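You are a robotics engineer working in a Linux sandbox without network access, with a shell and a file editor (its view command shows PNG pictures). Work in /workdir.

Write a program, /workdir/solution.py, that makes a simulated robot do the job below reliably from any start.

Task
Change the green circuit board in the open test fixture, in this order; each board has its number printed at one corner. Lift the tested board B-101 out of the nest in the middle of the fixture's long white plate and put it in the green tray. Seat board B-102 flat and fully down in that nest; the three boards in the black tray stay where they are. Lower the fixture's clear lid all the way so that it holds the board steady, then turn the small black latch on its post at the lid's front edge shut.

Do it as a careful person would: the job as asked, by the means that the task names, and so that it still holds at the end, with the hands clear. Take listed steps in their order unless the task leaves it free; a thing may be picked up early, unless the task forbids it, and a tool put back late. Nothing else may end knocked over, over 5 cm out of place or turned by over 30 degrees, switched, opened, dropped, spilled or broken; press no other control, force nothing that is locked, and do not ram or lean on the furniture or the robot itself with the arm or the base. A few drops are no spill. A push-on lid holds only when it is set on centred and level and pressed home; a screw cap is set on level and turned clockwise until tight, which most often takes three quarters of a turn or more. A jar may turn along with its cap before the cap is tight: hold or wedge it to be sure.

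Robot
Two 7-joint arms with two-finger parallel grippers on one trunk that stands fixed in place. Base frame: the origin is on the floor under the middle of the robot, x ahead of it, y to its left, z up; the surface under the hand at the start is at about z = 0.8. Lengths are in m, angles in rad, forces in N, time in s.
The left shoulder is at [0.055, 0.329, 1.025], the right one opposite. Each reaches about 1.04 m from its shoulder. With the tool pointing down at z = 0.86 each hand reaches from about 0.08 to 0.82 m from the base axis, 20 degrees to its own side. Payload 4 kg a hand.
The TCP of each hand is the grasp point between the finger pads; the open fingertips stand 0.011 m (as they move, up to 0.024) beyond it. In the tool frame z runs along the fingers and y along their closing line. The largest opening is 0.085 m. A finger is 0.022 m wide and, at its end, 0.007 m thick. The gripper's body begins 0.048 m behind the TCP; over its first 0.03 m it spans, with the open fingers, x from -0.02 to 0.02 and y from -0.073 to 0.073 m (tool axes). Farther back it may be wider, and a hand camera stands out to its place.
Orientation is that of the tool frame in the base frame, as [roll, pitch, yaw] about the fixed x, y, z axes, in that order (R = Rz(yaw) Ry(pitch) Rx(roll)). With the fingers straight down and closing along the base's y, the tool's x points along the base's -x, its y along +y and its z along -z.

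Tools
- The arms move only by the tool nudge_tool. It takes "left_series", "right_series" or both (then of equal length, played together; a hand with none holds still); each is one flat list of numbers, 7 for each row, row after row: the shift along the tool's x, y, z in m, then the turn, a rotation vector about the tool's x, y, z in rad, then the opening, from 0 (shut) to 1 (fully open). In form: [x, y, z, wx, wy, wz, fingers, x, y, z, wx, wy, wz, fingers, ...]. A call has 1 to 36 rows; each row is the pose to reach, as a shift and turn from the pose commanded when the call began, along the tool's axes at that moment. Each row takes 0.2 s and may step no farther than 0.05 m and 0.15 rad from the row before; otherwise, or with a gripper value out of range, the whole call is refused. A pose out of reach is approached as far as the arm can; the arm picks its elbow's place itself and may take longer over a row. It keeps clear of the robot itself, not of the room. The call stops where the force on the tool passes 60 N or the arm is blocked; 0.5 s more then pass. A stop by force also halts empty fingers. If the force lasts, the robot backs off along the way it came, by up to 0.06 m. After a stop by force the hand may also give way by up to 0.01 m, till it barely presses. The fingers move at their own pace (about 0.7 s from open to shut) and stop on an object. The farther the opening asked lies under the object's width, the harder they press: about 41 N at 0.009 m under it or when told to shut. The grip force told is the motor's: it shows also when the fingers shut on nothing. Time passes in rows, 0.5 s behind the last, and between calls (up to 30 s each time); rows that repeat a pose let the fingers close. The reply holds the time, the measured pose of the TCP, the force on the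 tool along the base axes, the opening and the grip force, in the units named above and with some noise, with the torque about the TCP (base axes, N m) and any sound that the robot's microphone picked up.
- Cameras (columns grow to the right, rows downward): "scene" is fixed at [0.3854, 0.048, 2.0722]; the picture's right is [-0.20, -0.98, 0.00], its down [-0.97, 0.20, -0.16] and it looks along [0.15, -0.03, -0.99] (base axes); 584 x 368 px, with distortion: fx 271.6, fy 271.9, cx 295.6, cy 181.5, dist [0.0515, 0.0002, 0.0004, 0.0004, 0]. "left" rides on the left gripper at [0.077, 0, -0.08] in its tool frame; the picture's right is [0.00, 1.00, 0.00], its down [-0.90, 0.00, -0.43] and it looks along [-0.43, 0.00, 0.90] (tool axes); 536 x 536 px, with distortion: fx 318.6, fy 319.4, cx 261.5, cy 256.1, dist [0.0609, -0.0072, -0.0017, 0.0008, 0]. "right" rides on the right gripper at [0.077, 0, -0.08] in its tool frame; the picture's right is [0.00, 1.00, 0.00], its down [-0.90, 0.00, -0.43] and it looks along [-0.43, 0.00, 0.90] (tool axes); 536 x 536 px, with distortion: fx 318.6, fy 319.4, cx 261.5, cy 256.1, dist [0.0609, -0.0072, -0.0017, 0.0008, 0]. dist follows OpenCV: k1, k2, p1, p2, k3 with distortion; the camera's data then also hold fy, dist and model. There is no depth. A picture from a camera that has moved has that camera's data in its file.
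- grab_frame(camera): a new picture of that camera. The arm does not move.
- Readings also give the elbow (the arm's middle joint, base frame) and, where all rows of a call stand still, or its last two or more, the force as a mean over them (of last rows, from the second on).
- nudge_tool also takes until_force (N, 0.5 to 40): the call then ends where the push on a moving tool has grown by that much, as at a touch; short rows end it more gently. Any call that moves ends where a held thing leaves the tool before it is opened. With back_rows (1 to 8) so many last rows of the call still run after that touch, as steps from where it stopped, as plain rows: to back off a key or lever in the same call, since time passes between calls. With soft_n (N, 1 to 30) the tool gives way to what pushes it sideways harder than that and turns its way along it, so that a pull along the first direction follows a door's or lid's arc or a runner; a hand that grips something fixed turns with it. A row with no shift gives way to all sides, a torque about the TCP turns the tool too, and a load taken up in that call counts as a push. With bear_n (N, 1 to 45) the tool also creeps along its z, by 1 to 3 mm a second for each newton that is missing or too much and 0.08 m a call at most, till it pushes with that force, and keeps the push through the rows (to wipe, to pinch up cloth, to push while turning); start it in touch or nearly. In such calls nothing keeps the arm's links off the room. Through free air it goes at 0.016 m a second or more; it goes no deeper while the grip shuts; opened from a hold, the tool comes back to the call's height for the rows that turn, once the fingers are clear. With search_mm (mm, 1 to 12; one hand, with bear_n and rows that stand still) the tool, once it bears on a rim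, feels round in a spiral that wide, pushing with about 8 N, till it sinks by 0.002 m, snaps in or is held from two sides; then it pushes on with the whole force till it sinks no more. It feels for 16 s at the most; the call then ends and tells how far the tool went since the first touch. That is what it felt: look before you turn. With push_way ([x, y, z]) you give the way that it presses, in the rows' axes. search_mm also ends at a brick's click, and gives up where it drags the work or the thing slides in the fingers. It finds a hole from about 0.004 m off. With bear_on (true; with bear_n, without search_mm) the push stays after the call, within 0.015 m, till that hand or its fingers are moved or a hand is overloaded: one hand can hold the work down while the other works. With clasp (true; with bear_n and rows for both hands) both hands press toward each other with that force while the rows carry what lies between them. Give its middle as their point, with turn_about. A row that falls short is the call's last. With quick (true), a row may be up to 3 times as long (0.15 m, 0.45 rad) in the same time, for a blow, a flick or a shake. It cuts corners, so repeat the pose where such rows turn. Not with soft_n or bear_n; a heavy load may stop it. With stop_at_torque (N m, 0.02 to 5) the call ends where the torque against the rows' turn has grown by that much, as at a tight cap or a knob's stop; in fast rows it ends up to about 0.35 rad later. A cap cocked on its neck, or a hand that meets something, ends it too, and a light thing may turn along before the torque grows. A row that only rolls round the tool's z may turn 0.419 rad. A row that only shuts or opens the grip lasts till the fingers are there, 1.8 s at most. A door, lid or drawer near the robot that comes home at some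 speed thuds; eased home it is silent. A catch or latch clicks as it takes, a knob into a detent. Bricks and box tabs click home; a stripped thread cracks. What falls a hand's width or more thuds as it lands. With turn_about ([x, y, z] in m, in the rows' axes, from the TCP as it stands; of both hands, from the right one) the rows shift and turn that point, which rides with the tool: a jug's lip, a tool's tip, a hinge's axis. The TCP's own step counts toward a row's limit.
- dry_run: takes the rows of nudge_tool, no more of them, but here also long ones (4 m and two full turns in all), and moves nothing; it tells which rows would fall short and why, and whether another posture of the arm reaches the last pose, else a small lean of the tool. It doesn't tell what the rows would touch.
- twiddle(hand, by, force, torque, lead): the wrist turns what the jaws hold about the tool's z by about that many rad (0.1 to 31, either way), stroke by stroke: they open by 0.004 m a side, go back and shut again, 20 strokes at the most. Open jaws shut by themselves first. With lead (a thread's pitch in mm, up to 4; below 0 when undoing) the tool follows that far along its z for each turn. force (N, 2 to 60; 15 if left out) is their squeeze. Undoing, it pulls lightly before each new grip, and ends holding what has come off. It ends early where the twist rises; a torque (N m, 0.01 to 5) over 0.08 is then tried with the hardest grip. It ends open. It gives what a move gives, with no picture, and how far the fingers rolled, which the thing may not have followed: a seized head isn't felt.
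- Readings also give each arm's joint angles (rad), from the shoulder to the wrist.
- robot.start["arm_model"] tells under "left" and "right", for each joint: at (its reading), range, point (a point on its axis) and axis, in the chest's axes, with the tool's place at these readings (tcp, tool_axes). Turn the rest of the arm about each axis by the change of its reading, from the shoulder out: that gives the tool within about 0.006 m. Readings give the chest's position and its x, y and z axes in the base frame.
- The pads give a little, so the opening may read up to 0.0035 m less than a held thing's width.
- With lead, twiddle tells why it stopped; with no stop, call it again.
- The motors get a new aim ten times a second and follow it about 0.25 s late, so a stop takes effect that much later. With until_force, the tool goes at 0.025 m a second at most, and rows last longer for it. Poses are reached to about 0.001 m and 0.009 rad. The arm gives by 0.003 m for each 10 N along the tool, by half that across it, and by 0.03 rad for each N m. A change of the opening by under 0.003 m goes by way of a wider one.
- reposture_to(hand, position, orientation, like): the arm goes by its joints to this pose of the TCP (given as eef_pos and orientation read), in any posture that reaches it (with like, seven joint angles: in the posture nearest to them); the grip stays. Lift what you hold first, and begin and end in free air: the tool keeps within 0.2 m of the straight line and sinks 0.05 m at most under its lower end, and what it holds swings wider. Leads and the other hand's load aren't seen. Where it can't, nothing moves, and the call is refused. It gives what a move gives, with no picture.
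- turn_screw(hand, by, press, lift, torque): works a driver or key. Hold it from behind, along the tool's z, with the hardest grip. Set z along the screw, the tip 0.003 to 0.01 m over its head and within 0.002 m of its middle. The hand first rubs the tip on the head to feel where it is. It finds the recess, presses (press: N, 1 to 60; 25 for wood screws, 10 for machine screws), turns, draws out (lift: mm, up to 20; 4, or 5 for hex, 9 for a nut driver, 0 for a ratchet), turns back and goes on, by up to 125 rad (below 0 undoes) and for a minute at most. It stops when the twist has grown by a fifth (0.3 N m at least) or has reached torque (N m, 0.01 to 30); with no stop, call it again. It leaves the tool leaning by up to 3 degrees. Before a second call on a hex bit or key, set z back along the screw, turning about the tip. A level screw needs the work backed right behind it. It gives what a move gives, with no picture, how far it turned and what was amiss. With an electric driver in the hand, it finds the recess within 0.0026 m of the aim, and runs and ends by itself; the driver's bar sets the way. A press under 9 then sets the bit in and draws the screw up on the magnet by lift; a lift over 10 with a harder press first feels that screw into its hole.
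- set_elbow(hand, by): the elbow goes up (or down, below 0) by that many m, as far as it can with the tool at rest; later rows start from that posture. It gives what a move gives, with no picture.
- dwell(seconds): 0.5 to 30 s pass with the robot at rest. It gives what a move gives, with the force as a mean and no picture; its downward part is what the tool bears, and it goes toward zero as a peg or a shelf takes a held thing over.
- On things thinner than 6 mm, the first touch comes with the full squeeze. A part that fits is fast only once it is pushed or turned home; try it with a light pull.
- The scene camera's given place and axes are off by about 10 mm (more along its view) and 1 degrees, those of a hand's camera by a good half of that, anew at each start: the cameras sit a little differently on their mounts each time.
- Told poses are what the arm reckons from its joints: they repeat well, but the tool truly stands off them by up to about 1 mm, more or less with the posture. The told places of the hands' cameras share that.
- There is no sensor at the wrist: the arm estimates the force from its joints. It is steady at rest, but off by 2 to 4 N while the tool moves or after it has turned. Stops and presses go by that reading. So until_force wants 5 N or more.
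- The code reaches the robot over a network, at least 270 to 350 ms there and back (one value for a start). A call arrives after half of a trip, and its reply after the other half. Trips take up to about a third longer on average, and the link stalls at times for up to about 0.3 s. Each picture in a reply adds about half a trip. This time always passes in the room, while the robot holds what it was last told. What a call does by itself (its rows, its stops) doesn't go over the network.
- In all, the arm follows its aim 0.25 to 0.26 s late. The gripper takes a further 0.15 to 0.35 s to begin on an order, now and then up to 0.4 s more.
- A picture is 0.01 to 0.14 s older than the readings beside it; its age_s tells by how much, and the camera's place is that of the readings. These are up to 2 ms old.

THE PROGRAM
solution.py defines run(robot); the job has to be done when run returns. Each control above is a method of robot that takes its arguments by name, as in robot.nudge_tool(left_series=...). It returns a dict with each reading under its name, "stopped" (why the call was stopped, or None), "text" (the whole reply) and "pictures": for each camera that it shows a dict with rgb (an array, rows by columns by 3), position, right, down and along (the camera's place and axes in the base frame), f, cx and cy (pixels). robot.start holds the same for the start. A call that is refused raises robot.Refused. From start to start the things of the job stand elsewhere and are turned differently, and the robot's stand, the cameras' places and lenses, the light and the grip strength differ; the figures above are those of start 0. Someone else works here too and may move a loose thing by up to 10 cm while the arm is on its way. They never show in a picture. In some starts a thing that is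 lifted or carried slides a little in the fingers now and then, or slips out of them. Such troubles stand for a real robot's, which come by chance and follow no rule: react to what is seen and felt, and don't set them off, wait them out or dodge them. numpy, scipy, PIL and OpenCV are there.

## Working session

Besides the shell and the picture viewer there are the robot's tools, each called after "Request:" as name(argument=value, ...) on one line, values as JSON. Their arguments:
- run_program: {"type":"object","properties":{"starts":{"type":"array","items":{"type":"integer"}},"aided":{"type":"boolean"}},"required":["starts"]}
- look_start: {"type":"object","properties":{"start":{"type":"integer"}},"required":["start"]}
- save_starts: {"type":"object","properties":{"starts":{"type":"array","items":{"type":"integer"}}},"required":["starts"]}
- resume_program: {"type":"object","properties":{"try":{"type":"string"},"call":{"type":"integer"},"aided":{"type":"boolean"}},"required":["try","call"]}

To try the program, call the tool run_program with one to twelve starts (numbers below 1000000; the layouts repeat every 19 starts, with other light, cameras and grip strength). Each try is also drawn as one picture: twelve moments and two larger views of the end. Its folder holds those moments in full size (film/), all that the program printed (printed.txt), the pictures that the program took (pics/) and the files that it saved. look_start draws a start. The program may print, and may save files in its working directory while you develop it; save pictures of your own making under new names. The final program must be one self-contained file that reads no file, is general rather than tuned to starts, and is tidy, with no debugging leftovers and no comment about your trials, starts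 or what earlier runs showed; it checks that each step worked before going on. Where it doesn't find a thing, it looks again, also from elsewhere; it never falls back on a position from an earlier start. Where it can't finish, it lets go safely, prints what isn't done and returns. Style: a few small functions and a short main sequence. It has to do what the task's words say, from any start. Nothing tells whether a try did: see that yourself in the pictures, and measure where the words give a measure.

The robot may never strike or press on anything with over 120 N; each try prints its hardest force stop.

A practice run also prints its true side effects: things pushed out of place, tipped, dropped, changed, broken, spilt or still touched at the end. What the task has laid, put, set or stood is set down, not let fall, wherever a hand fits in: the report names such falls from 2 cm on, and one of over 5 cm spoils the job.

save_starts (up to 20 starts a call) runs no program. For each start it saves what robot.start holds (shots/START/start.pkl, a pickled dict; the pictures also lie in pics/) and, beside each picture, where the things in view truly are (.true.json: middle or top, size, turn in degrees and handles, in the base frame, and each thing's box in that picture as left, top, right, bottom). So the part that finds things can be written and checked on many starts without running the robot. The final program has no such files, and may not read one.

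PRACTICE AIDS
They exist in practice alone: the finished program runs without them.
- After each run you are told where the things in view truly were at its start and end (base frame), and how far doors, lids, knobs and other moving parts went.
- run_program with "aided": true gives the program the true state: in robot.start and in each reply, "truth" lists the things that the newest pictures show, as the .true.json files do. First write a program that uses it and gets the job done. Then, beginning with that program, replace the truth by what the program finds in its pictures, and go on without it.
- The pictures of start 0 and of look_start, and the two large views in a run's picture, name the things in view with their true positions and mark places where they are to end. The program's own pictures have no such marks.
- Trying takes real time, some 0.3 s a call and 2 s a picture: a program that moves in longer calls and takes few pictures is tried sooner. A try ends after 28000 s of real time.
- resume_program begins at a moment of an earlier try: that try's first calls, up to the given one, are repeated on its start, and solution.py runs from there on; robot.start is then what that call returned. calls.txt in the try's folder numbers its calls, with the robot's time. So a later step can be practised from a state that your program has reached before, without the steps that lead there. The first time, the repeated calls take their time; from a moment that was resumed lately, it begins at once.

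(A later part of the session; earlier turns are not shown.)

Request:
run_program(starts=[1,6,9,14])

```text
start 1: the program ran to its end; ended at 276 s after 161 calls; force stops 0; side effects: none; picture: runs/010_start1/film.png
truly, at the start (base frame, m): circuit board middle [0.742, 0.127, 0.909], turned 90.0 degrees; green tray top [0.299, -0.193, 0.803], turned 73.0 degrees; circuit board middle [0.329, 0.108, 0.809], turned -17.0 degrees; board nest top [0.742, 0.127, 0.9], turned 90.0 degrees; acrylic fixture lid middle [0.889, 0.119, 1.099], turned to 72.0 degrees (shut 0.0, open 72.0); lid latch middle [0.627, -0.016, 0.936], turned to 90.0 degrees (shut 0.0, open 90.0); module cover middle [0.548, 0.299, 0.979], turned 90.0 degrees; electronics module middle [0.54, 0.299, 0.971], turned 90.0 degrees; circuit board middle [0.474, -0.435, 0.813], turned 87.0 degrees; module cover middle [0.52, 0.435, 0.818], turned 93.0 degrees; grey case cover middle [0.5, -0.235, 0.806], turned 94.0 degrees; programming plug middle [0.45, 0.545, 0.847], turned 90.0 degrees; pass tray middle [0.299, -0.193, 0.811], turned 73.0 degrees; electronics module middle [0.512, 0.435, 0.81], turned 93.0 degrees; circuit board middle [0.567, -0.435, 0.813], turned 93.0 degrees; board tray middle [0.52, -0.495, 0.811], turned 90.0 degrees
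truly, at the end (base frame, m): circuit board middle [0.299, -0.195, 0.813], turned 72.0 degrees; green tray top [0.299, -0.193, 0.803], turned 73.0 degrees; circuit board middle [0.742, 0.127, 0.909], turned 90.0 degrees; board nest top [0.742, 0.127, 0.9], turned 90.0 degrees; acrylic fixture lid middle [0.751, 0.119, 0.931], turned to -0.0 degrees (shut 0.0, open 72.0); lid latch middle [0.627, -0.015, 0.936], turned to -0.0 degrees (shut 0.0, open 90.0); module cover middle [0.548, 0.299, 0.979], turned 90.0 degrees; electronics module middle [0.54, 0.299, 0.971], turned 90.0 degrees; console-side clamp lever middle [0.73, 0.393, 0.955], turned to -0.0 degrees (shut 0.0, open 58.0); console-side clamp arm middle [0.73, 0.373, 0.915], turned to 0.0 degrees (shut 0.0, open 90.0); tray-side clamp lever middle [0.76, -0.165, 0.955], turned to -0.0 degrees (shut 0.0, open 58.0); circuit board middle [0.567, -0.435, 0.813], turned 93.0 degrees; programming lead middle [0.572, 0.473, 0.813]; circuit board middle [0.474, -0.435, 0.813], turned 87.0 degrees; sprung pressure fingers middle [0.741, 0.117, 0.919], slid to 0.0014 (shut 0.0, open 0.003); grey case cover middle [0.5, -0.235, 0.806], turned 94.0 degrees
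truly, parts that move: acrylic fixture lid turns from 0 (shut) to 72 (open) degrees: 72 at the start, -0 to 72 on the way, -0 at the end; lid latch turns from 0 (shut) to 90 (open) degrees: 90 at the start, -0 to 90 on the way, -0 at the end; tray-side clamp lever turns from 0 (shut) to 58 (open) degrees: -0 at the start, -0 to -0 on the way, -0 at the end; tray-side clamp arm turns from 0 (shut) to 90 (open) degrees: 0 at the start, 0 to 0 on the way, 0 at the end; sprung pressure fingers slides from 0 (shut) to 3 (open) mm: -0 at the start, -0 to 1.4 on the way, 1.4 at the end; console-side clamp lever turns from 0 (shut) to 58 (open) degrees: -0 at the start, -0 to -0 on the way, -0 at the end; console-side clamp arm turns from 0 (shut) to 90 (open) degrees: 0 at the start, 0 to 0 on the way, 0 at the end; air cylinder barrel turns from 0 (shut) to -40 (open) degrees: 0 at the start, 0 to 0 on the way, 0 at the end
Done.

start 6: the program ran to its end; ended at 222 s after 140 calls; force stops 0; side effects: none; picture: runs/010_start6/film.png
truly, at the start (base frame, m): circuit board middle [0.742, 0.227, 0.909], turned 90.0 degrees; green tray top [0.241, -0.188, 0.803], turned -163.0 degrees; circuit board middle [0.32, 0.194, 0.809], turned 64.0 degrees; board nest top [0.742, 0.227, 0.9], turned 90.0 degrees; acrylic fixture lid middle [0.889, 0.219, 1.099], turned to 72.0 degrees (shut 0.0, open 72.0); lid latch middle [0.627, 0.084, 0.936], turned to 90.0 degrees (shut 0.0, open 90.0); module cover middle [0.548, 0.399, 0.979], turned 90.0 degrees; electronics module middle [0.54, 0.399, 0.971], turned 90.0 degrees; circuit board middle [0.474, -0.335, 0.813], turned 87.0 degrees; board tray middle [0.52, -0.395, 0.811], turned 90.0 degrees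; module cover middle [0.505, 0.185, 0.818], turned 86.0 degrees; circuit board middle [0.567, -0.335, 0.813], turned 93.0 degrees; electronics module middle [0.497, 0.186, 0.81], turned 86.0 degrees; pass tray middle [0.241, -0.188, 0.811], turned -163.0 degrees; circuit board middle [0.566, -0.454, 0.813], turned 89.0 degrees; module cover middle [0.52, 0.535, 0.818], turned 93.0 degrees
truly, at the end (base frame, m): circuit board middle [0.573, 0.214, 0.82], turned 0.0 degrees; green tray top [0.241, -0.188, 0.803], turned -163.0 degrees; circuit board middle [0.32, 0.194, 0.809], turned 64.0 degrees; board nest top [0.742, 0.227, 0.9], turned 90.0 degrees; acrylic fixture lid middle [0.889, 0.219, 1.099], turned to 72.0 degrees (shut 0.0, open 72.0); lid latch middle [0.627, 0.084, 0.936], turned to 90.0 degrees (shut 0.0, open 90.0); module cover middle [0.503, 0.185, 0.818], turned 86.0 degrees; module cover middle [0.548, 0.399, 0.979], turned 90.0 degrees; electronics module middle [0.54, 0.399, 0.971], turned 90.0 degrees; electronics module middle [0.495, 0.185, 0.81], turned 86.0 degrees; circuit board middle [0.567, -0.335, 0.813], turned 93.0 degrees; board tray middle [0.52, -0.395, 0.811], turned 90.0 degrees; circuit board middle [0.566, -0.454, 0.813], turned 89.0 degrees; circuit board middle [0.474, -0.335, 0.813], turned 87.0 degrees; grey module case middle [0.497, -0.02, 0.807], turned 90.0 degrees; reject tray middle [0.735, -0.48, 0.811], turned 90.0 degrees
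truly, parts that move: acrylic fixture lid turns from 0 (shut) to 72 (open) degrees: 72 at the start, 72 to 72 on the way, 72 at the end; lid latch turns from 0 (shut) to 90 (open) degrees: 90 at the start, 90 to 90 on the way, 90 at the end; tray-side clamp lever turns from 0 (shut) to 58 (open) degrees: -0 at the start, -0 to -0 on the way, -0 at the end; sprung pressure fingers slides from 0 (shut) to 3 (open) mm: -0 at the start, -0 to -0 on the way, -0 at the end; tray-side clamp arm turns from 0 (shut) to 90 (open) degrees: 0 at the start, 0 to 0 on the way, 0 at the end; console-side clamp arm turns from 0 (shut) to 90 (open) degrees: 0 at the start, 0 to 0 on the way, 0 at the end; console-side clamp lever turns from 0 (shut) to 58 (open) degrees: -0 at the start, -0 to -0 on the way, -0 at the end
Stopped: board B-101 was not found. Not done: put B-101 in the green tray, seat B-102 in the nest, lower the lid, shut the latch.

start 9: the program ran to its end; ended at 273 s after 148 calls; force stops 0; side effects: none; picture: runs/010_start9/film.png
truly, at the start (base frame, m): circuit board middle [0.742, 0.177, 0.909], turned 90.0 degrees; green tray top [0.29, -0.318, 0.803], turned -118.0 degrees; circuit board middle [0.26, 0.152, 0.809], turned -138.0 degrees; board nest top [0.742, 0.177, 0.9], turned 90.0 degrees; acrylic fixture lid middle [0.889, 0.169, 1.099], turned to 72.0 degrees (shut 0.0, open 72.0); lid latch middle [0.627, 0.034, 0.936], turned to 90.0 degrees (shut 0.0, open 90.0); module cover middle [0.548, 0.349, 0.979], turned 90.0 degrees; electronics module middle [0.54, 0.349, 0.971], turned 90.0 degrees; pass tray middle [0.29, -0.318, 0.811], turned -118.0 degrees; circuit board middle [0.474, -0.385, 0.813], turned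 87.0 degrees; board tray middle [0.52, -0.445, 0.811], turned 90.0 degrees; module cover middle [0.52, 0.485, 0.818], turned 93.0 degrees; circuit board middle [0.567, -0.385, 0.813], turned 93.0 degrees; grey case cover middle [0.5, -0.185, 0.806], turned 94.0 degrees; electronics module middle [0.512, 0.485, 0.81], turned 93.0 degrees; module cover middle [0.505, 0.135, 0.818], turned 86.0 degrees
truly, at the end (base frame, m): circuit board middle [0.292, -0.318, 0.813], turned 60.0 degrees; green tray top [0.29, -0.318, 0.803], turned -118.0 degrees; circuit board middle [0.742, 0.177, 0.909], turned 90.0 degrees; board nest top [0.742, 0.177, 0.9], turned 90.0 degrees; acrylic fixture lid middle [0.751, 0.169, 0.931], turned to -0.0 degrees (shut 0.0, open 72.0); lid latch middle [0.627, 0.035, 0.936], turned to -0.0 degrees (shut 0.0, open 90.0); module cover middle [0.548, 0.349, 0.979], turned 90.0 degrees; electronics module middle [0.54, 0.349, 0.971], turned 90.0 degrees; console-side clamp lever middle [0.73, 0.443, 0.955], turned to -0.0 degrees (shut 0.0, open 58.0); console-side clamp arm middle [0.73, 0.423, 0.915], turned to 0.0 degrees (shut 0.0, open 90.0); module cover middle [0.52, 0.485, 0.818], turned 93.0 degrees; circuit board middle [0.567, -0.385, 0.813], turned 93.0 degrees; electronics module middle [0.512, 0.485, 0.81], turned 93.0 degrees; circuit board middle [0.474, -0.385, 0.813], turned 87.0 degrees; board tray middle [0.52, -0.445, 0.811], turned 90.0 degrees; programming lead middle [0.572, 0.523, 0.813]
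truly, parts that move: acrylic fixture lid turns from 0 (shut) to 72 (open) degrees: 72 at the start, -0 to 72 on the way, -0 at the end; lid latch turns from 0 (shut) to 90 (open) degrees: 90 at the start, -0 to 90 on the way, -0 at the end; tray-side clamp lever turns from 0 (shut) to 58 (open) degrees: -0 at the start, -0 to -0 on the way, -0 at the end; sprung pressure fingers slides from 0 (shut) to 3 (open) mm: -0 at the start, -0 to 1.4 on the way, 1.4 at the end; tray-side clamp arm turns from 0 (shut) to 90 (open) degrees: 0 at the start, 0 to 0 on the way, 0 at the end; console-side clamp arm turns from 0 (shut) to 90 (open) degrees: 0 at the start, 0 to 0 on the way, 0 at the end; console-side clamp lever turns from 0 (shut) to 58 (open) degrees: -0 at the start, -0 to -0 on the way, -0 at the end
Done.

start 14: the program ran to its end; ended at 152 s after 90 calls; force stops 0; side effects: none; picture: runs/010_start14/film.png
truly, at the start (base frame, m): circuit board middle [0.742, 0.127, 0.909], turned 90.0 degrees; green tray top [0.241, -0.198, 0.803], turned 140.0 degrees; circuit board middle [0.234, 0.154, 0.809], turned -95.0 degrees; board nest top [0.742, 0.127, 0.9], turned 90.0 degrees; acrylic fixture lid middle [0.889, 0.119, 1.099], turned to 72.0 degrees (shut 0.0, open 72.0); lid latch middle [0.627, -0.016, 0.936], turned to 90.0 degrees (shut 0.0, open 90.0); module cover middle [0.548, 0.299, 0.979], turned 90.0 degrees; electronics module middle [0.54, 0.299, 0.971], turned 90.0 degrees; circuit board middle [0.474, -0.435, 0.813], turned 87.0 degrees; module cover middle [0.52, 0.435, 0.818], turned 93.0 degrees; grey case cover middle [0.5, -0.235, 0.806], turned 94.0 degrees; programming plug middle [0.45, 0.545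, 0.847], turned 90.0 degrees; electronics module middle [0.512, 0.435, 0.81], turned 93.0 degrees; pass tray middle [0.241, -0.198, 0.811], turned 140.0 degrees; circuit board middle [0.567, -0.435, 0.813], turned 93.0 degrees; board tray middle [0.52, -0.495, 0.811], turned 90.0 degrees
truly, at the end (base frame, m): circuit board middle [0.239, -0.199, 0.813], turned 51.0 degrees; green tray top [0.241, -0.198, 0.803], turned 140.0 degrees; circuit board middle [0.233, 0.156, 0.809], turned -96.0 degrees; board nest top [0.742, 0.127, 0.9], turned 90.0 degrees; acrylic fixture lid middle [0.889, 0.119, 1.099], turned to 72.0 degrees (shut 0.0, open 72.0); lid latch middle [0.627, -0.016, 0.936], turned to 90.0 degrees (shut 0.0, open 90.0); tray-side clamp lever middle [0.76, -0.165, 0.955], turned to -0.0 degrees (shut 0.0, open 58.0); circuit board middle [0.567, -0.435, 0.813], turned 93.0 degrees; circuit board middle [0.474, -0.435, 0.813], turned 87.0 degrees; electronics module middle [0.54, 0.299, 0.971], turned 90.0 degrees; module cover middle [0.548, 0.299, 0.979], turned 90.0 degrees; grey case cover middle [0.5, -0.235, 0.806], turned 94.0 degrees; tray-side clamp arm middle [0.76, -0.144, 0.915], turned to 0.0 degrees (shut 0.0, open 90.0); board tray middle [0.52, -0.495, 0.811], turned 90.0 degrees; circuit board middle [0.566, -0.554, 0.813], turned 89.0 degrees; module cover middle [0.505, 0.085, 0.818], turned 86.0 degrees
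truly, parts that move: acrylic fixture lid turns from 0 (shut) to 72 (open) degrees: 72 at the start, 72 to 72 on the way, 72 at the end; lid latch turns from 0 (shut) to 90 (open) degrees: 90 at the start, 90 to 90 on the way, 90 at the end; tray-side clamp lever turns from 0 (shut) to 58 (open) degrees: -0 at the start, -0 to -0 on the way, -0 at the end; tray-side clamp arm turns from 0 (shut) to 90 (open) degrees: 0 at the start, 0 to 0 on the way, 0 at the end; sprung pressure fingers slides from 0 (shut) to 3 (open) mm: -0 at the start, -0 to -0 on the way, -0 at the end; console-side clamp lever turns from 0 (shut) to 58 (open) degrees: -0 at the start, -0 to -0 on the way, -0 at the end; console-side clamp arm turns from 0 (shut) to 90 (open) degrees: 0 at the start, 0 to 0 on the way, 0 at the end
Stopped: it found no way there; nothing moved. Not done: seat B-102 in the nest, lower the lid, shut the latch.
```

```bash
cd /workdir && ls && wc -l src/*.py && cat src/a_geom.py src/c_arm.py
```

```text
ba.py
build.sh
dev.py
ex1.py
ex2.py
ex3.py
geom.pkl
kin.py
lib0.py
mont.py
ortho.py
pics
runs
shots
solution.py
src
start0
sum.py
summ.py
t1.py
t2.py
t3.py
t4.py
t5.py
t6.py
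t7.py
t8.py
util.py
vis0.py
  149 src/a_geom.py
  203 src/b_view.py
  152 src/c_arm.py
   39 src/d_exp.py
   17 src/d_exp2.py
  317 src/d_task.py
  877 total
"""Change the board in the test fixture, lower the lid and shut the latch.

Poses are 4 x 4 matrices in the base frame, lengths are in m and angles in degrees.
A board's frame has its origin under the board's middle and x pointing away from the
white connector. The nest's frame is that of a board seated in it.
"""
import cv2
import numpy as np
from numpy.linalg import inv, norm
from scipy import fft, ndimage, optimize
from scipy.spatial.transform import Rotation

BENCH_Z = 0.80
NEST_Z = BENCH_Z + 0.10
CAN_WIDTH = 0.0455              # the metal can on a board, by which it is held
TRAY_SIZE = np.array([0.170, 0.150])
TRAY_RIM, TRAY_FLOOR = 0.022, 0.005
LEAN = 25                       # at this lean of the fingers the hand camera looks straight down
UPPER_ARM, FOREARM, WRIST_TO_TCP = 0.42, 0.314, 0.31
TURNING_PLACE = (0.44, -0.02)   # far enough from the left shoulder to turn the hand any way


def log(*a): open('log.txt', 'a').write(' '.join(map(str, a)) + '\n')  # DEBUG
class Trouble(Exception):
    """A step cannot be finished."""


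class Slipped(Exception):
    """The board has left the fingers."""


# ------------------------------------------------------------------ poses

def frame(point=(0, 0, 0), yaw=0, pitch=0, roll=0):
    pose = np.eye(4)
    pose[:3, :3] = Rotation.from_euler("xyz", [roll, pitch, yaw], degrees=True).as_matrix()
    pose[:3, 3] = point
    return pose


def twist(x):
    """The pose for a shift and a rotation vector."""
    pose = frame(x[:3])
    pose[:3, :3] = Rotation.from_rotvec(x[3:6]).as_matrix()
    return pose


def carry_points(pose, points):
    return np.asarray(points) @ pose[:3, :3].T + pose[:3, 3]


def raised(pose, height):
    return frame((0, 0, height)) @ pose


def apart(one, other):
    return norm(one[:3, 3] - other[:3, 3])


def yaw_of(pose):
    return np.degrees(np.arctan2(pose[1, 0], pose[0, 0]))


def tilt_of(pose):
    return np.degrees(np.arccos(np.clip(pose[2, 2], -1, 1)))


def hand_at(point, yaw=0, lean=LEAN):
    """The tool with its fingers down and leaning toward yaw, its camera on the upper side."""
    return frame(point, yaw, -lean, 180)


def wrapped(angle):
    return (angle + 180) % 360 - 180


def between(poses, step, turn):
    """Steps through the tool poses, none longer than step or turning more than turn."""
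    def numbers(pose):
        angles = Rotation.from_matrix((pose @ frame(roll=180))[:3, :3]).as_euler("xyz", degrees=True)
        return np.r_[pose[:3, 3], angles[::-1]]

    steps = []
    for last, goal in zip(map(numbers, poses), map(numbers, poses[1:])):
        goal[3] = last[3] + wrapped(goal[3] - last[3])
        count = int(max(norm(goal[:3] - last[:3]) / step, abs(goal[3:] - last[3:]).sum() / turn)) + 1
        steps += [frame(x[:3], *x[3:]) @ frame(roll=180) for x in np.linspace(last, goal, count + 1)[1:]]
    return steps


# ------------------------------------------------------------------ shapes
# A shape is a list of edge samples: point, direction (anticlockwise round the shape) and
# +1 where the inside is darker, -1 where it is lighter, 0 where it may be either.

def box(x, y, z, size_x, size_y, shade, pitch=4.0):
    """The edge of a level rectangle, given in mm."""
    rows = []
    for side, (half, length) in enumerate(2 * [(size_x / 2, size_y), (size_y / 2, size_x)]):
        out = np.array([np.cos(side * np.pi / 2), np.sin(side * np.pi / 2), 0])
        along = np.cross((0, 0, 1), out)
        count = max(1, round(length / pitch))
        for t in (np.arange(count) + 0.5) / count - 0.5:
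            rows.append([*((x, y, z) + half * out + 0.9 * t * length * along) / 1000, *along, shade])
    return np.array(rows)


def disc(x, y, z, radius, shade, count):
    """The edge of a level circle, given in mm."""
    return np.array([[(x + radius * np.cos(a)) / 1000, (y + radius * np.sin(a)) / 1000, z / 1000,
                      -np.sin(a), np.cos(a), 0, shade]
                     for a in np.arange(count) * 2 * np.pi / count])


CORNERS = [(-1, -1), (-1, 1), (1, 1), (1, -1)]
BOARD_PARTS = np.vstack([box(0, 0, 1.6, 72, 94, 0),            # outline
                         box(6, 10, 17, 39.5, 45.2, 0),        # can
                         box(-27, 5, 10, 10.2, 34.2, -1),      # connector
                         box(5, -29, 2.6, 14, 14, 1)])         # chip
BOARD_MARKS = np.vstack([disc(6 + 14 * i, 10 + 8.5 * j, 17, 1, 1, 4)               # holes in the can
                         for i in (-1, 1) for j in range(-2, 3)]
                        + [box(-27, 4 * j - 8.5, 10, 5, 2, 1, 2.5) for j in range(8)]  # slots
                        + [disc(32.1 * i, 43.1 * j, 1.6, 2.4, -1, 6) for i, j in CORNERS])  # pads
BOARD_HULL = np.array([(0.036 * i, 0.047 * j, 0) for i, j in CORNERS]
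                      + [(0.006 + 0.02 * i, 0.01 + 0.023 * j, 0.017) for i, j in CORNERS])
NEST_BLOCKS = np.vstack([box(40.5 * i, 42.5 * j, 5, 6, 12, -1, 2.5) for i, j in CORNERS]
                        + [box(34.5 * i, 51.5 * j, 5, 18, 6, -1, 2.5) for i, j in CORNERS])

LAST_DIGIT = frame((0.0292, -0.0149, 0.0016))      # on the board's label
STROKES = {1: [(-2.3, 0), (2.3, 0), (0, 0), (0, 6.3), (-2, 5.3)],
           2: [(2.4, 0), (-2.2, 0), (-2, 1), (1.5, 3.8), (1.9, 5), (1.2, 6.1), (-1.4, 6.1), (-2.1, 4.8)],
           3: [(-2.1, 1.3), (-1, 0), (1, 0), (2, 1.6), (0, 3.3), (1.8, 5), (0.9, 6.3), (-1, 6.3), (-2, 5.1)]}

# The fixture, in the nest's frame.
HINGE = frame((0.193, -0.057, 0.019))
HANDLE = frame((-0.3155, 0, 0.013))                # the middle of the lid's bar, from the hinge
LATCH = frame((-0.115, -0.142, 0.032))             # shut, its wing points along -x
FIXED = np.array([(-2.0, 2.0, -2.0, 2.0, -0.075),          # x from, to, y from, to, top: low things
                  (-0.12, 0.3, -0.36, 0.36, -0.018),       # the fixture's base
                  (-0.065, 0.065, -0.3, 0.3, 0.012),       # the white plate and its guides
                  (-0.04, 0.08, -0.34, -0.23, 0.11),       # clamps
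                  (-0.04, 0.08, 0.21, 0.32, 0.11),
                  (-0.14, -0.10, -0.17, -0.12, 0.046),     # latch
                  (-0.275, -0.115, 0.083, 0.26, 0.086)])   # the stand before the fixture

# Spheres (x, y, z, radius) round the hand in the tool's frame, and round a board in its own.
HAND = np.array([(0, 0.05, -0.062, 0.025), (0, -0.05, -0.062, 0.025), (0, 0, -0.065, 0.025),
                 (0, 0, -0.13, 0.05), (0, 0, -0.2, 0.05), (0.077, 0, -0.095, 0.03)])
FINGERS = np.array([(0, y, 0.018, 0.025) for y in (-0.04, 0, 0.04)])
LOAD = np.array([(x, y, 0, 0.02) for x in (-0.036, 0, 0.036) for y in (-0.047, 0, 0.047)])


# ------------------------------------------------------------------ moving

class Arm:
    """One arm with its gripper and camera."""

    def __init__(self, robot, side):
        self.robot, self.side = robot, side
        self.mount = np.eye(4)      # the camera's true pose in the frame of its told one
        self.opening = 0.085
        self.held = None            # pose of the board in the tool's frame
        self.shoulder = (np.array(robot.start["arm_model"][side]["point"][1]) @ robot.start["chest axes"]
                         + robot.start["chest position"])
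        self.read(robot.start)
        self.aim = self.pose        # the pose last commanded
        self.lens = inv(self.pose) @ View(robot.grab_frame(camera=side)["pictures"][side]).told

    def read(self, reply):
        roll, pitch, yaw = np.degrees(reply[self.side + "_orientation"])
        self.pose = frame(reply[self.side + "_eef_pos"], yaw, pitch, roll)
        self.gap = reply[self.side + "_finger_gap"]
        self.joints = np.degrees(reply[self.side + "_joint angles"])
        if reply.get("stopped"):
            self.aim = self.pose
        if self.held is not None and self.gap < 0.02:
            log("SLIPPED at", (self.pose @ self.held)[:3, 3])  # DEBUG
            self.held = None
            raise Slipped

    def look(self):
        view = View(self.robot.grab_frame(camera=self.side)["pictures"][self.side], self.mount)
        self.pose = view.told @ inv(self.lens)
        return view

    def series(self, poses):
        rows = [inv(self.aim) @ pose for pose in poses]
        return {self.side + "_series": [float(value) for row in rows for value in (
            *row[:3, 3], *Rotation.from_matrix(row[:3, :3]).as_rotvec(), self.opening / 0.085)]}

    def move(self, *goals, step=0.04, turn=7.0, **options):
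        """Go through the goals; False if the move was stopped or fell short."""
        poses = between([self.aim, *goals], step, turn)
        while poses:
            part, poses = poses[:24], poses[24:]
            reply = self.robot.nudge_tool(**self.series(part), **options)
            log(self.side[0], reply["clock"], len(part), part[-1][:3, 3], "miss", np.round(1000 * (reply[self.side + "_eef_pos"] - part[-1][:3, 3]), 1), "yaw", round(yaw_of(part[-1])), "F", reply[self.side + "_contact_force"], reply[self.side + "_finger_gap"], np.round(reply[self.side + "_joint angles"], 1), *[t[:130] for t in reply["text"].split("chest axes")[1].split("\n")[1:]])  # DEBUG
            self.aim = part[-1]
            self.read(reply)
            if reply["stopped"] or abs(self.aim - self.pose)[:3].dot([1, 1, 1, 8]).max() > 0.08:
                self.aim = self.pose
                return False
        return True

    def reaches(self, *goals):
        reply = self.robot.dry_run(**self.series(between([self.aim, *goals], 1, 60)))
        if "every row is in reach" not in reply["text"]: log("   dry", goals[-1][:3, 3], round(yaw_of(goals[-1])), reply["text"][:200])  # DEBUG
        return "every row is in reach" in reply["text"]

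    def settle(self, goal):
        """Go to the goal and correct what the arm misses it by."""
        for _ in range(3):
            self.move(goal, goal, goal, step=0.015)
            miss = apart(goal, self.pose)
            if miss < 0.0007:
                break
            self.aim = frame((goal - self.pose)[:3, 3] * 0.0004 / miss) @ self.pose

    def grip(self, opening):
        self.opening = opening
        self.move(self.aim)

    def release(self):
        self.held = None
        self.grip(0.062)
        self.move(raised(self.pose, 0.04), step=0.015)

    def go_home(self):
        """Come to the waiting place with the elbow up and every joint well inside its range."""
        self.move(raised(self.pose, max(0, BENCH_Z + 0.3 - self.pose[2, 3])))
        point, swing = ((0.56, 0.12, 1.12), 0.5) if self.side == "left" else ((0.57, -0.36, 1.15), 0.0)
        self.read(self.robot.reposture_to(
            hand=self.side, position=list(point), orientation=[np.pi, -np.radians(LEAN), 0.0],
            like=[swing, 0.3, 0.0, 1.4, 0.0, 1.1, -swing]))
        self.aim = self.pose
        log(self.side, "home", self.pose[:3, 3], np.radians(self.joints))  # DEBUG

    def to_wrist(self, pose):
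        return carry_points(pose, (0, 0, -WRIST_TO_TCP)) - self.shoulder

    def cramped(self, pose):
        """Whether the wrist would be so near the shoulder that the arm folds up or tips backward."""
        line = self.to_wrist(pose)
        length = norm(line)
        elbow = np.arccos(min(1, (UPPER_ARM ** 2 + length ** 2 - FOREARM ** 2) / (2 * UPPER_ARM * length)))
        return length < 0.265 or np.degrees(np.arccos(line[2] / length) - elbow) < 8

    def turns_to(self, goal):
        """The two ways to turn the hand to the goal's yaw; first the one that rolls the wrist less far."""
        turn = wrapped(yaw_of(goal) - yaw_of(self.aim))
        swing = np.diff([np.degrees(np.arctan2(*self.to_wrist(pose)[1::-1])) for pose in (self.aim, goal)])[0]
        return sorted((turn, turn - np.copysign(360, turn)), key=lambda way: abs(self.joints[6] + swing - way))

    def eye_on(self, point, distance, yaw=0, lean=LEAN):
        """The tool pose that puts the point in the middle of the picture, that far from the camera."""
        hand = hand_at((0, 0, 0), yaw, lean)
        return frame(point - carry_points(hand @ self.lens, (0, 0, distance))) @ hand


def headroom(nest, pose, spheres):
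    """How far the spheres, given in the frame pose, lie above the fixed things under them."""
    x, y, z = carry_points(inv(nest) @ pose, spheres[:, :3]).T[..., None]
    radius = spheres[:, 3:]
    near, far, right, left, top = FIXED.T
    over = (x + radius > near) & (x - radius < far) & (y + radius > right) & (y - radius < left)
    return np.where(over, z - radius - top, np.inf).min()


def route(arm, nest, goal, turn, spheres):
    """Steps to the goal that keep the spheres over the fixed things. Long turns are made in the open."""
    line = [arm.aim, goal]
    if abs(turn) > 50:
        spot = (*TURNING_PLACE, min(arm.aim[2, 3], goal[2, 3]))
        line[1:1] = [hand_at(spot, yaw_of(arm.aim) + part * turn) for part in np.linspace(0, 1, 4)]
    line = [arm.aim] + between(line, 0.03, 6.5)
    lifts = ndimage.maximum_filter1d([max(0, -headroom(nest, pose, spheres)) for pose in line], 3)
    return [raised(pose, lift) for pose, lift in zip(line, lifts)] + [goal]


def travel(arm, nest, goals, below=0.0):
    """Go to the first goal that can be reached, along with the place so far below; its index, or None."""
    load = FINGERS if arm.held is None else np.c_[carry_points(arm.held, LOAD[:, :3]), LOAD[:, 3]]
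    free = [i for i, goal in enumerate(goals)
            if headroom(nest, raised(goal, -below), HAND) > 0 and headroom(nest, goal, load) > -0.02]
    free.sort(key=lambda i: arm.cramped(goals[i]) or arm.cramped(raised(goals[i], -below)))
    twisted = arm.joints[1] < 0 or abs(arm.joints[2]) > 90
    for from_home in ((True,) if twisted and arm.held is None else (False, True)):
        if from_home and free:
            arm.go_home()
        for i in free:
            for turn in arm.turns_to(goals[i]):
                way = route(arm, nest, goals[i], turn, np.vstack([HAND, load]))
                if arm.reaches(*way[::len(way) // 24 + 1], goals[i], raised(goals[i], -below)):
                    return i if arm.move(*way) else None
    return None


def hover(arm, nest, point, distance, yaw):
    """Bring the camera over the point, with the hand turned to yaw where it can be."""
    goals = [arm.eye_on(point, distance, yaw + turn, lean)
             for turn in (0, 180, 90, -90) for lean in (LEAN, 38, 10, -8 if distance > 0.25 else 48)]
    return travel(arm, nest, goals) is not None
```

```bash
cd /workdir && cat src/d_task.py
```

```text
# ------------------------------------------------------------------ finding

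def calibrate(arm, board):
    """Fit the camera's place on the hand so that views of the board from several sides agree."""
    sightings = []
    middle = np.r_[carry_points(board, (0.015, 0, 0))[:2], NEST_Z]
    for aside, yaw, lean in ((0.06, 0, 25), (0, -45, 28), (0, 0, 50), (0, 25, 32), (-0.06, 0, 25), (0, 0, 25)):
        arm.move(arm.eye_on(middle + (0, aside, 0), 0.18, yaw, lean))
        view = arm.look()
        pose = board_near(view, board)
        if pose is not None:
            sightings.append((view.told, inv(view.camera) @ pose))
    if len(sightings) < 5:
        return None

    def misses(x):
        corners = carry_points(frame(x[6:9], x[9]), BOARD_HULL)
        off = [carry_points(told @ twist(x) @ seen, BOARD_HULL) - corners for told, seen in sightings]
        return np.r_[1000 * np.ravel(off), 30 * x[:3], 15 * x[3:6]]

    x = optimize.least_squares(misses, np.r_[np.zeros(6), board[:3, 3], yaw_of(board)], x_scale="jac").x
    log("   mount", 1000 * x[:6], "board", 1000 * x[6:9], x[9], "rms", misses(x).std())  # DEBUG
    arm.mount = twist(x)
    return frame(x[6:9], x[9])


def find_nest(arm):
    """The nest's pose, from the board in it and the blocks round that."""
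    for x, y in ((0.58, 0.13), (0.58, 0.28), (0.56, -0.02), (0.64, 0.15)):
        arm.move(hand_at((x, y, NEST_Z + 0.22)))
        for board in boards_in(arm.look(), (NEST_Z, NEST_Z - 0.02, NEST_Z + 0.02)):
            board = calibrate(arm, board) if abs(board[2, 3] - NEST_Z) < 0.04 else None
            if board is not None:
                view = arm.look()
                seen = fit_board(view, board)[0]
                blocks = view.fit(seen, [(NEST_BLOCKS, 0.002), (NEST_BLOCKS, 0.001)], stiff=200)
                off = inv(seen) @ blocks
                log("   blocks", 1000 * off[:3, 3], yaw_of(off), view.agreement(blocks, NEST_BLOCKS))  # DEBUG
                if view.agreement(blocks, NEST_BLOCKS) > 0.4:
                    return board @ frame((*off[:2, 3], 0), yaw_of(off))
    raise Trouble("the nest was not found")


def inspect(arm, nest, board, digit):
    """The board's pose from close by, or None if it isn't there or its number ends otherwise."""
    for over in ((0.035, -0.015, 0), (0.06, -0.045, 0), (0.06, 0.015, 0)):
        if hover(arm, nest, carry_points(board, over), 0.19, yaw_of(board)):
            view = arm.look()
            board = board_near(view, board)
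            if board is None:
                return None
            read = last_digit(view, board)
            if read is not None:
                return board if read == digit else None
    return None


def find_board(arm, nest, digit, near):
    """Look for the board round the point near, then all over the work area."""
    area = [(-0.45, 0), (-0.25, -0.05), (-0.05, 0), (-0.45, -0.28), (-0.25, -0.28), (-0.42, 0.15)]
    spots = sorted((np.r_[nest[:2, 3] + offset, BENCH_Z + 0.05] for offset in area), key=lambda spot: norm(spot - near))
    for spot in [near] + 2 * spots:
        if hover(arm, nest, spot, 0.3, 0):
            others = []
            heights = sorted(BENCH_Z + np.array([0.003, 0.025, 0.08, 0.1]), key=lambda z: abs(z - near[2]))
            for guess in boards_in(arm.look(), heights):
                if all(apart(guess, other) > 0.03 for other in others):
                    others.append(guess)
                    board = inspect(arm, nest, guess, digit)
                    if board is not None:
                        return board
    raise Trouble(f"board B-10{digit} was not found")


def locate_tray(arm, nest):
    """The green tray's rough pose, from the scene camera or else from the hand's."""
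    middle = np.array([0.3, nest[1, 3] - 0.25, BENCH_Z])
    tray = find_tray(View(arm.robot.grab_frame(camera="scene")["pictures"]["scene"]), middle)
    for aside in (0, -0.15, 0.15, 0.3):
        if tray is None and hover(arm, nest, middle + (0, aside, 0), 0.36, -45):
            tray = find_tray(arm.look(), middle, None if arm.held is None else arm.pose @ arm.held)
    if tray is None:
        raise Trouble("the green tray was not found")
    return tray


# ------------------------------------------------------------------ handling a board

def grasp(turn, lean):
    """The tool in the board's frame when it grips the can with the fingertips just over the board."""
    tips = hand_at((0.003, 0, 0.005 + 0.011 * np.sin(np.radians(lean))), 0, lean)
    return frame((0.006, 0.010, 0), turn) @ tips @ frame((0, 0, -0.022))


def check_hold(arm):
    """Measure anew how the board sits in the fingers; returns the view."""
    view = arm.look()
    slides = [frame((x, 0, z), pitch=pitch)
              for pitch in (0, 12, -12) for x, z in ((0, 0), (0, 0.006), (0.007, 0), (-0.007, 0))]
    for slide in slides:
        board, agreement = fit_board(view, arm.pose @ slide @ arm.held)
        if agreement > 0.55:
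            d = inv(arm.pose @ arm.held) @ board; log("   held moved", 1000 * d[:3, 3], round(yaw_of(d), 1), round(tilt_of(d), 1), round(agreement, 2), "at", board[:3, 3], round(yaw_of(board), 1), round(tilt_of(board), 1))  # DEBUG
            arm.held = inv(arm.pose) @ board
            break
    else: log("   held NOT seen")  # DEBUG
    return view


def pick_up(arm, nest, board):
    """Grip the board by its can and lift it; False if it has moved or the grip missed."""
    arm.opening = 0.062
    holds = [grasp(turn, lean) for turn in (0, 180) for lean in (LEAN, 36, 15, 46)]
    chosen = travel(arm, nest, [raised(board @ hold, 0.035) for hold in holds], below=0.035)
    if chosen is None:
        raise Trouble("a board lies where it cannot be gripped")
    hold = holds[chosen]
    seen, agreement = fit_board(arm.look(), board)
    log("   before grip", seen[:3, 3], round(yaw_of(seen), 1), round(tilt_of(seen), 1), round(agreement, 2))  # DEBUG
    if agreement < 0.5 or apart(seen, board) > 0.01:
        return False
    arm.settle(raised(seen @ hold, 0.02))
    if arm.move(seen @ hold, step=0.005, until_force=10):
        arm.grip(0)
    if abs(arm.gap - CAN_WIDTH) > 0.004:
        arm.release()
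        return False
    arm.held = inv(arm.pose) @ seen
    arm.move(raised(arm.pose, 0.025), step=0.008)
    check_hold(arm)
    return True


def carry(arm, nest, places, height):
    """Bring the held board over the first of the places that can be reached; returns that one."""
    chosen = travel(arm, nest, [raised(place, height) @ inv(arm.held) for place in places], below=height)
    return None if chosen is None else places[chosen]


def set_down(arm, place):
    """Lower the held board onto the place and let go; False if it doesn't come to rest there."""
    for _ in range(2):
        check_hold(arm)
        arm.settle(raised(place, 0.01) @ inv(arm.held))
    arm.move(raised(place, -0.003) @ inv(arm.held), step=0.002, until_force=7)
    check_hold(arm)
    if carry_points(inv(place) @ arm.pose @ arm.held, BOARD_HULL[:4])[:, 2].max() > 0.003:
        arm.move(raised(arm.pose, 0.015), step=0.008)
        return False
    arm.release()
    return True


def put_in_tray(arm, nest):
    """Carry the held board to the tray, following it if it is moved; returns where it was put."""
    tray, height = locate_tray(arm, nest), 0.06
    for _ in range(8):
        places = [tray @ frame(yaw=turn) for turn in (0, 90, 180, 270)]
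        place = carry(arm, nest, sorted(places, key=lambda pose: abs(yaw_of(pose) + 30)), height)
        if place is None:
            raise Trouble("the green tray is out of reach")
        seen = find_tray(check_hold(arm), tray[:3, 3], arm.pose @ arm.held)
        if seen is None:
            tray, height = locate_tray(arm, nest), 0.1
        elif apart(seen, tray) < 0.008 and set_down(arm, place):
            return place
        else:
            tray, height = seen, 0.06
    raise Trouble("the board does not go into the green tray")


def lies_in_tray(arm, nest, board):
    if board[2, 3] > BENCH_Z + 0.008 or tilt_of(board) > 4 or not hover(arm, nest, board[:3, 3], 0.26, yaw_of(board)):
        return False
    tray = find_tray(arm.look(), board[:3, 3], board)
    return tray is not None and np.all(
        abs(carry_points(inv(tray) @ board, BOARD_HULL)[:, :2]) < TRAY_SIZE / 2)


def put_in_nest(arm, nest):
    """Seat the held board, or lay it down for a new grip if this one doesn't reach; returns where it was put."""
    if abs(yaw_of(inv(arm.held))) < 90 and carry(arm, nest, [nest], 0.025) is not None:
        for _ in range(4):
            if set_down(arm, nest):
                return nest
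    return lay_aside(arm, nest)


def lay_aside(arm, nest):
    """Lay the held board on the free bench before the fixture, turned so that it is easy to grip."""
    tray = locate_tray(arm, nest)
    places = [frame((nest[0, 3] - 0.39, nest[1, 3] + y, nest[2, 3] - NEST_Z + BENCH_Z), yaw)
              for y in (0, 0.06, -0.06, 0.12) for yaw in (70, 100, 40)]
    place = carry(arm, nest, [pose for pose in places if apart(pose, tray) > 0.18], 0.03)
    if place is None or not any(set_down(arm, place) for _ in range(3)):
        raise Trouble("the board cannot be laid down for a new grip")
    return place


def lies_in_nest(arm, nest, board):
    corners = BOARD_HULL[:4]
    off = carry_points(inv(nest) @ board, corners) - corners
    log("   off nest", 1000 * off.ravel())  # DEBUG
    return abs(off[:, :2]).max() < 0.003 and abs(off[:, 2]).max() < 0.0025


def transfer(arm, nest, digit, near, put, arrived):
    """Fetch and put the board whose number ends in digit till it is seen to have arrived."""
    for _ in range(10):
        arm.opening = 0.085
        board = find_board(arm, nest, digit, near)
        if arrived(arm, nest, board):
            return
        try:
            near = (put(arm, nest) if pick_up(arm, nest, board) else board)[:3, 3]
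        except Slipped:
            near = arm.pose[:3, 3] - (0, 0, 0.06)
    raise Trouble(f"board B-10{digit} did not get to its place")


# ------------------------------------------------------------------ lid and latch

def on_handle(nest, angle, back=0.008):
    """The tool with its fingers above and below the lid's bar, or so far back from there."""
    return hand_at(handle_at(nest, angle)[:3, 3], yaw_of(nest), 62) @ frame((0, 0, -back), -90)


def front_view(arm, nest):
    arm.opening = 0.085
    arm.go_home()
    arm.move(arm.eye_on(carry_points(nest, (-0.10, -0.09, 0.03)), 0.2))
    return arm.look()


def lower_lid(arm, nest):
    """Lead the lid down by its handle, and see that it lies shut."""
    for about in (70, 70, 85, 55, 40, 25, 10):
        arm.opening = 0.026
        arm.go_home()
        arm.move(on_handle(nest, about, 0.13))
        angle = lid_angle(arm.look(), nest, about)
        if angle is not None:
            arm.move(on_handle(nest, angle, 0.05))
            arm.move(on_handle(nest, angle), until_force=10)
            arm.grip(0.007)
            if 0.008 < arm.gap < 0.013:
                arm.move(*[on_handle(nest, a) for a in np.linspace(angle, 4, 24)[1:]])
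                arm.move(on_handle(nest, -0.6), step=0.002, until_force=12)
            arm.grip(0.026)
            back = arm.pose @ frame((0, 0, -0.055))
            arm.move(back, raised(back, 0.1))
        angle = lid_angle(front_view(arm, nest), nest, 0)
        if angle is not None and angle < 1.5:
            return
    raise Trouble("the lid does not lie shut")


def on_latch(nest, angle):
    """The tool with its fingertips on both sides of the latch's wing."""
    return nest @ LATCH @ frame(yaw=angle) @ hand_at((-0.0085, 0, 0.0047)) @ frame((0, 0, -0.024))


def shut_latch(arm, watcher, nest):
    """Turn the latch by its wing till the other hand's camera sees it shut."""
    for _ in range(4):
        angle = latch_angle(front_view(watcher, nest), nest)
        watcher.move(raised(watcher.pose, 0.1), hand_at(carry_points(nest, (-0.2, 0.2, 0.24))))
        if angle is not None and angle < 7:
            return
        if angle is not None:
            arm.opening = 0.016
            above = raised(on_latch(nest, angle), 0.02)
            arm.move(raised(above, 0.1), above)
            arm.settle(above)
            if arm.move(on_latch(nest, angle), step=0.003, until_force=8):
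                arm.grip(0.002)
                arm.move(*[on_latch(nest, a) for a in np.linspace(angle, -2, 24)[1:]])
                arm.grip(0.016)
            arm.move(raised(arm.pose, 0.04), step=0.01)
            arm.go_home()
    raise Trouble("the latch is not seen shut")


def let_go(arm):
    """Set down what the hand holds where it is, and rise from there."""
    if arm.held is not None:
        arm.held = None
        arm.move(raised(arm.pose, BENCH_Z + 0.02 - arm.pose[2, 3]), until_force=7)
        arm.release()
    arm.move(raised(arm.pose, max(0, BENCH_Z + 0.3 - arm.pose[2, 3])))


def run(robot):
    np.set_printoptions(precision=4, suppress=True, linewidth=250, legacy="1.25")  # DEBUG
    left, right = Arm(robot, "left"), Arm(robot, "right")
    to_do = ["put B-101 in the green tray", "seat B-102 in the nest", "lower the lid", "shut the latch"]
    try:
        right.go_home()
        left.go_home()
        nest = find_nest(left)
        transfer(left, nest, 1, nest[:3, 3], put_in_tray, lies_in_tray)
        log("STEP", to_do[0])  # DEBUG
        to_do.pop(0)
        transfer(left, nest, 2, carry_points(nest, (-0.45, 0, -0.1)), put_in_nest, lies_in_nest)
        log("STEP", to_do[0])  # DEBUG
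        to_do.pop(0)
        lower_lid(left, nest)
        log("STEP", to_do[0])  # DEBUG
        to_do.pop(0)
        shut_latch(right, left, nest)
        print("Done.")
    except (Trouble, robot.Refused) as trouble:
        print(f"Stopped: {trouble}. Not done: {', '.join(to_do)}.")
        let_go(left)
        let_go(right)
```

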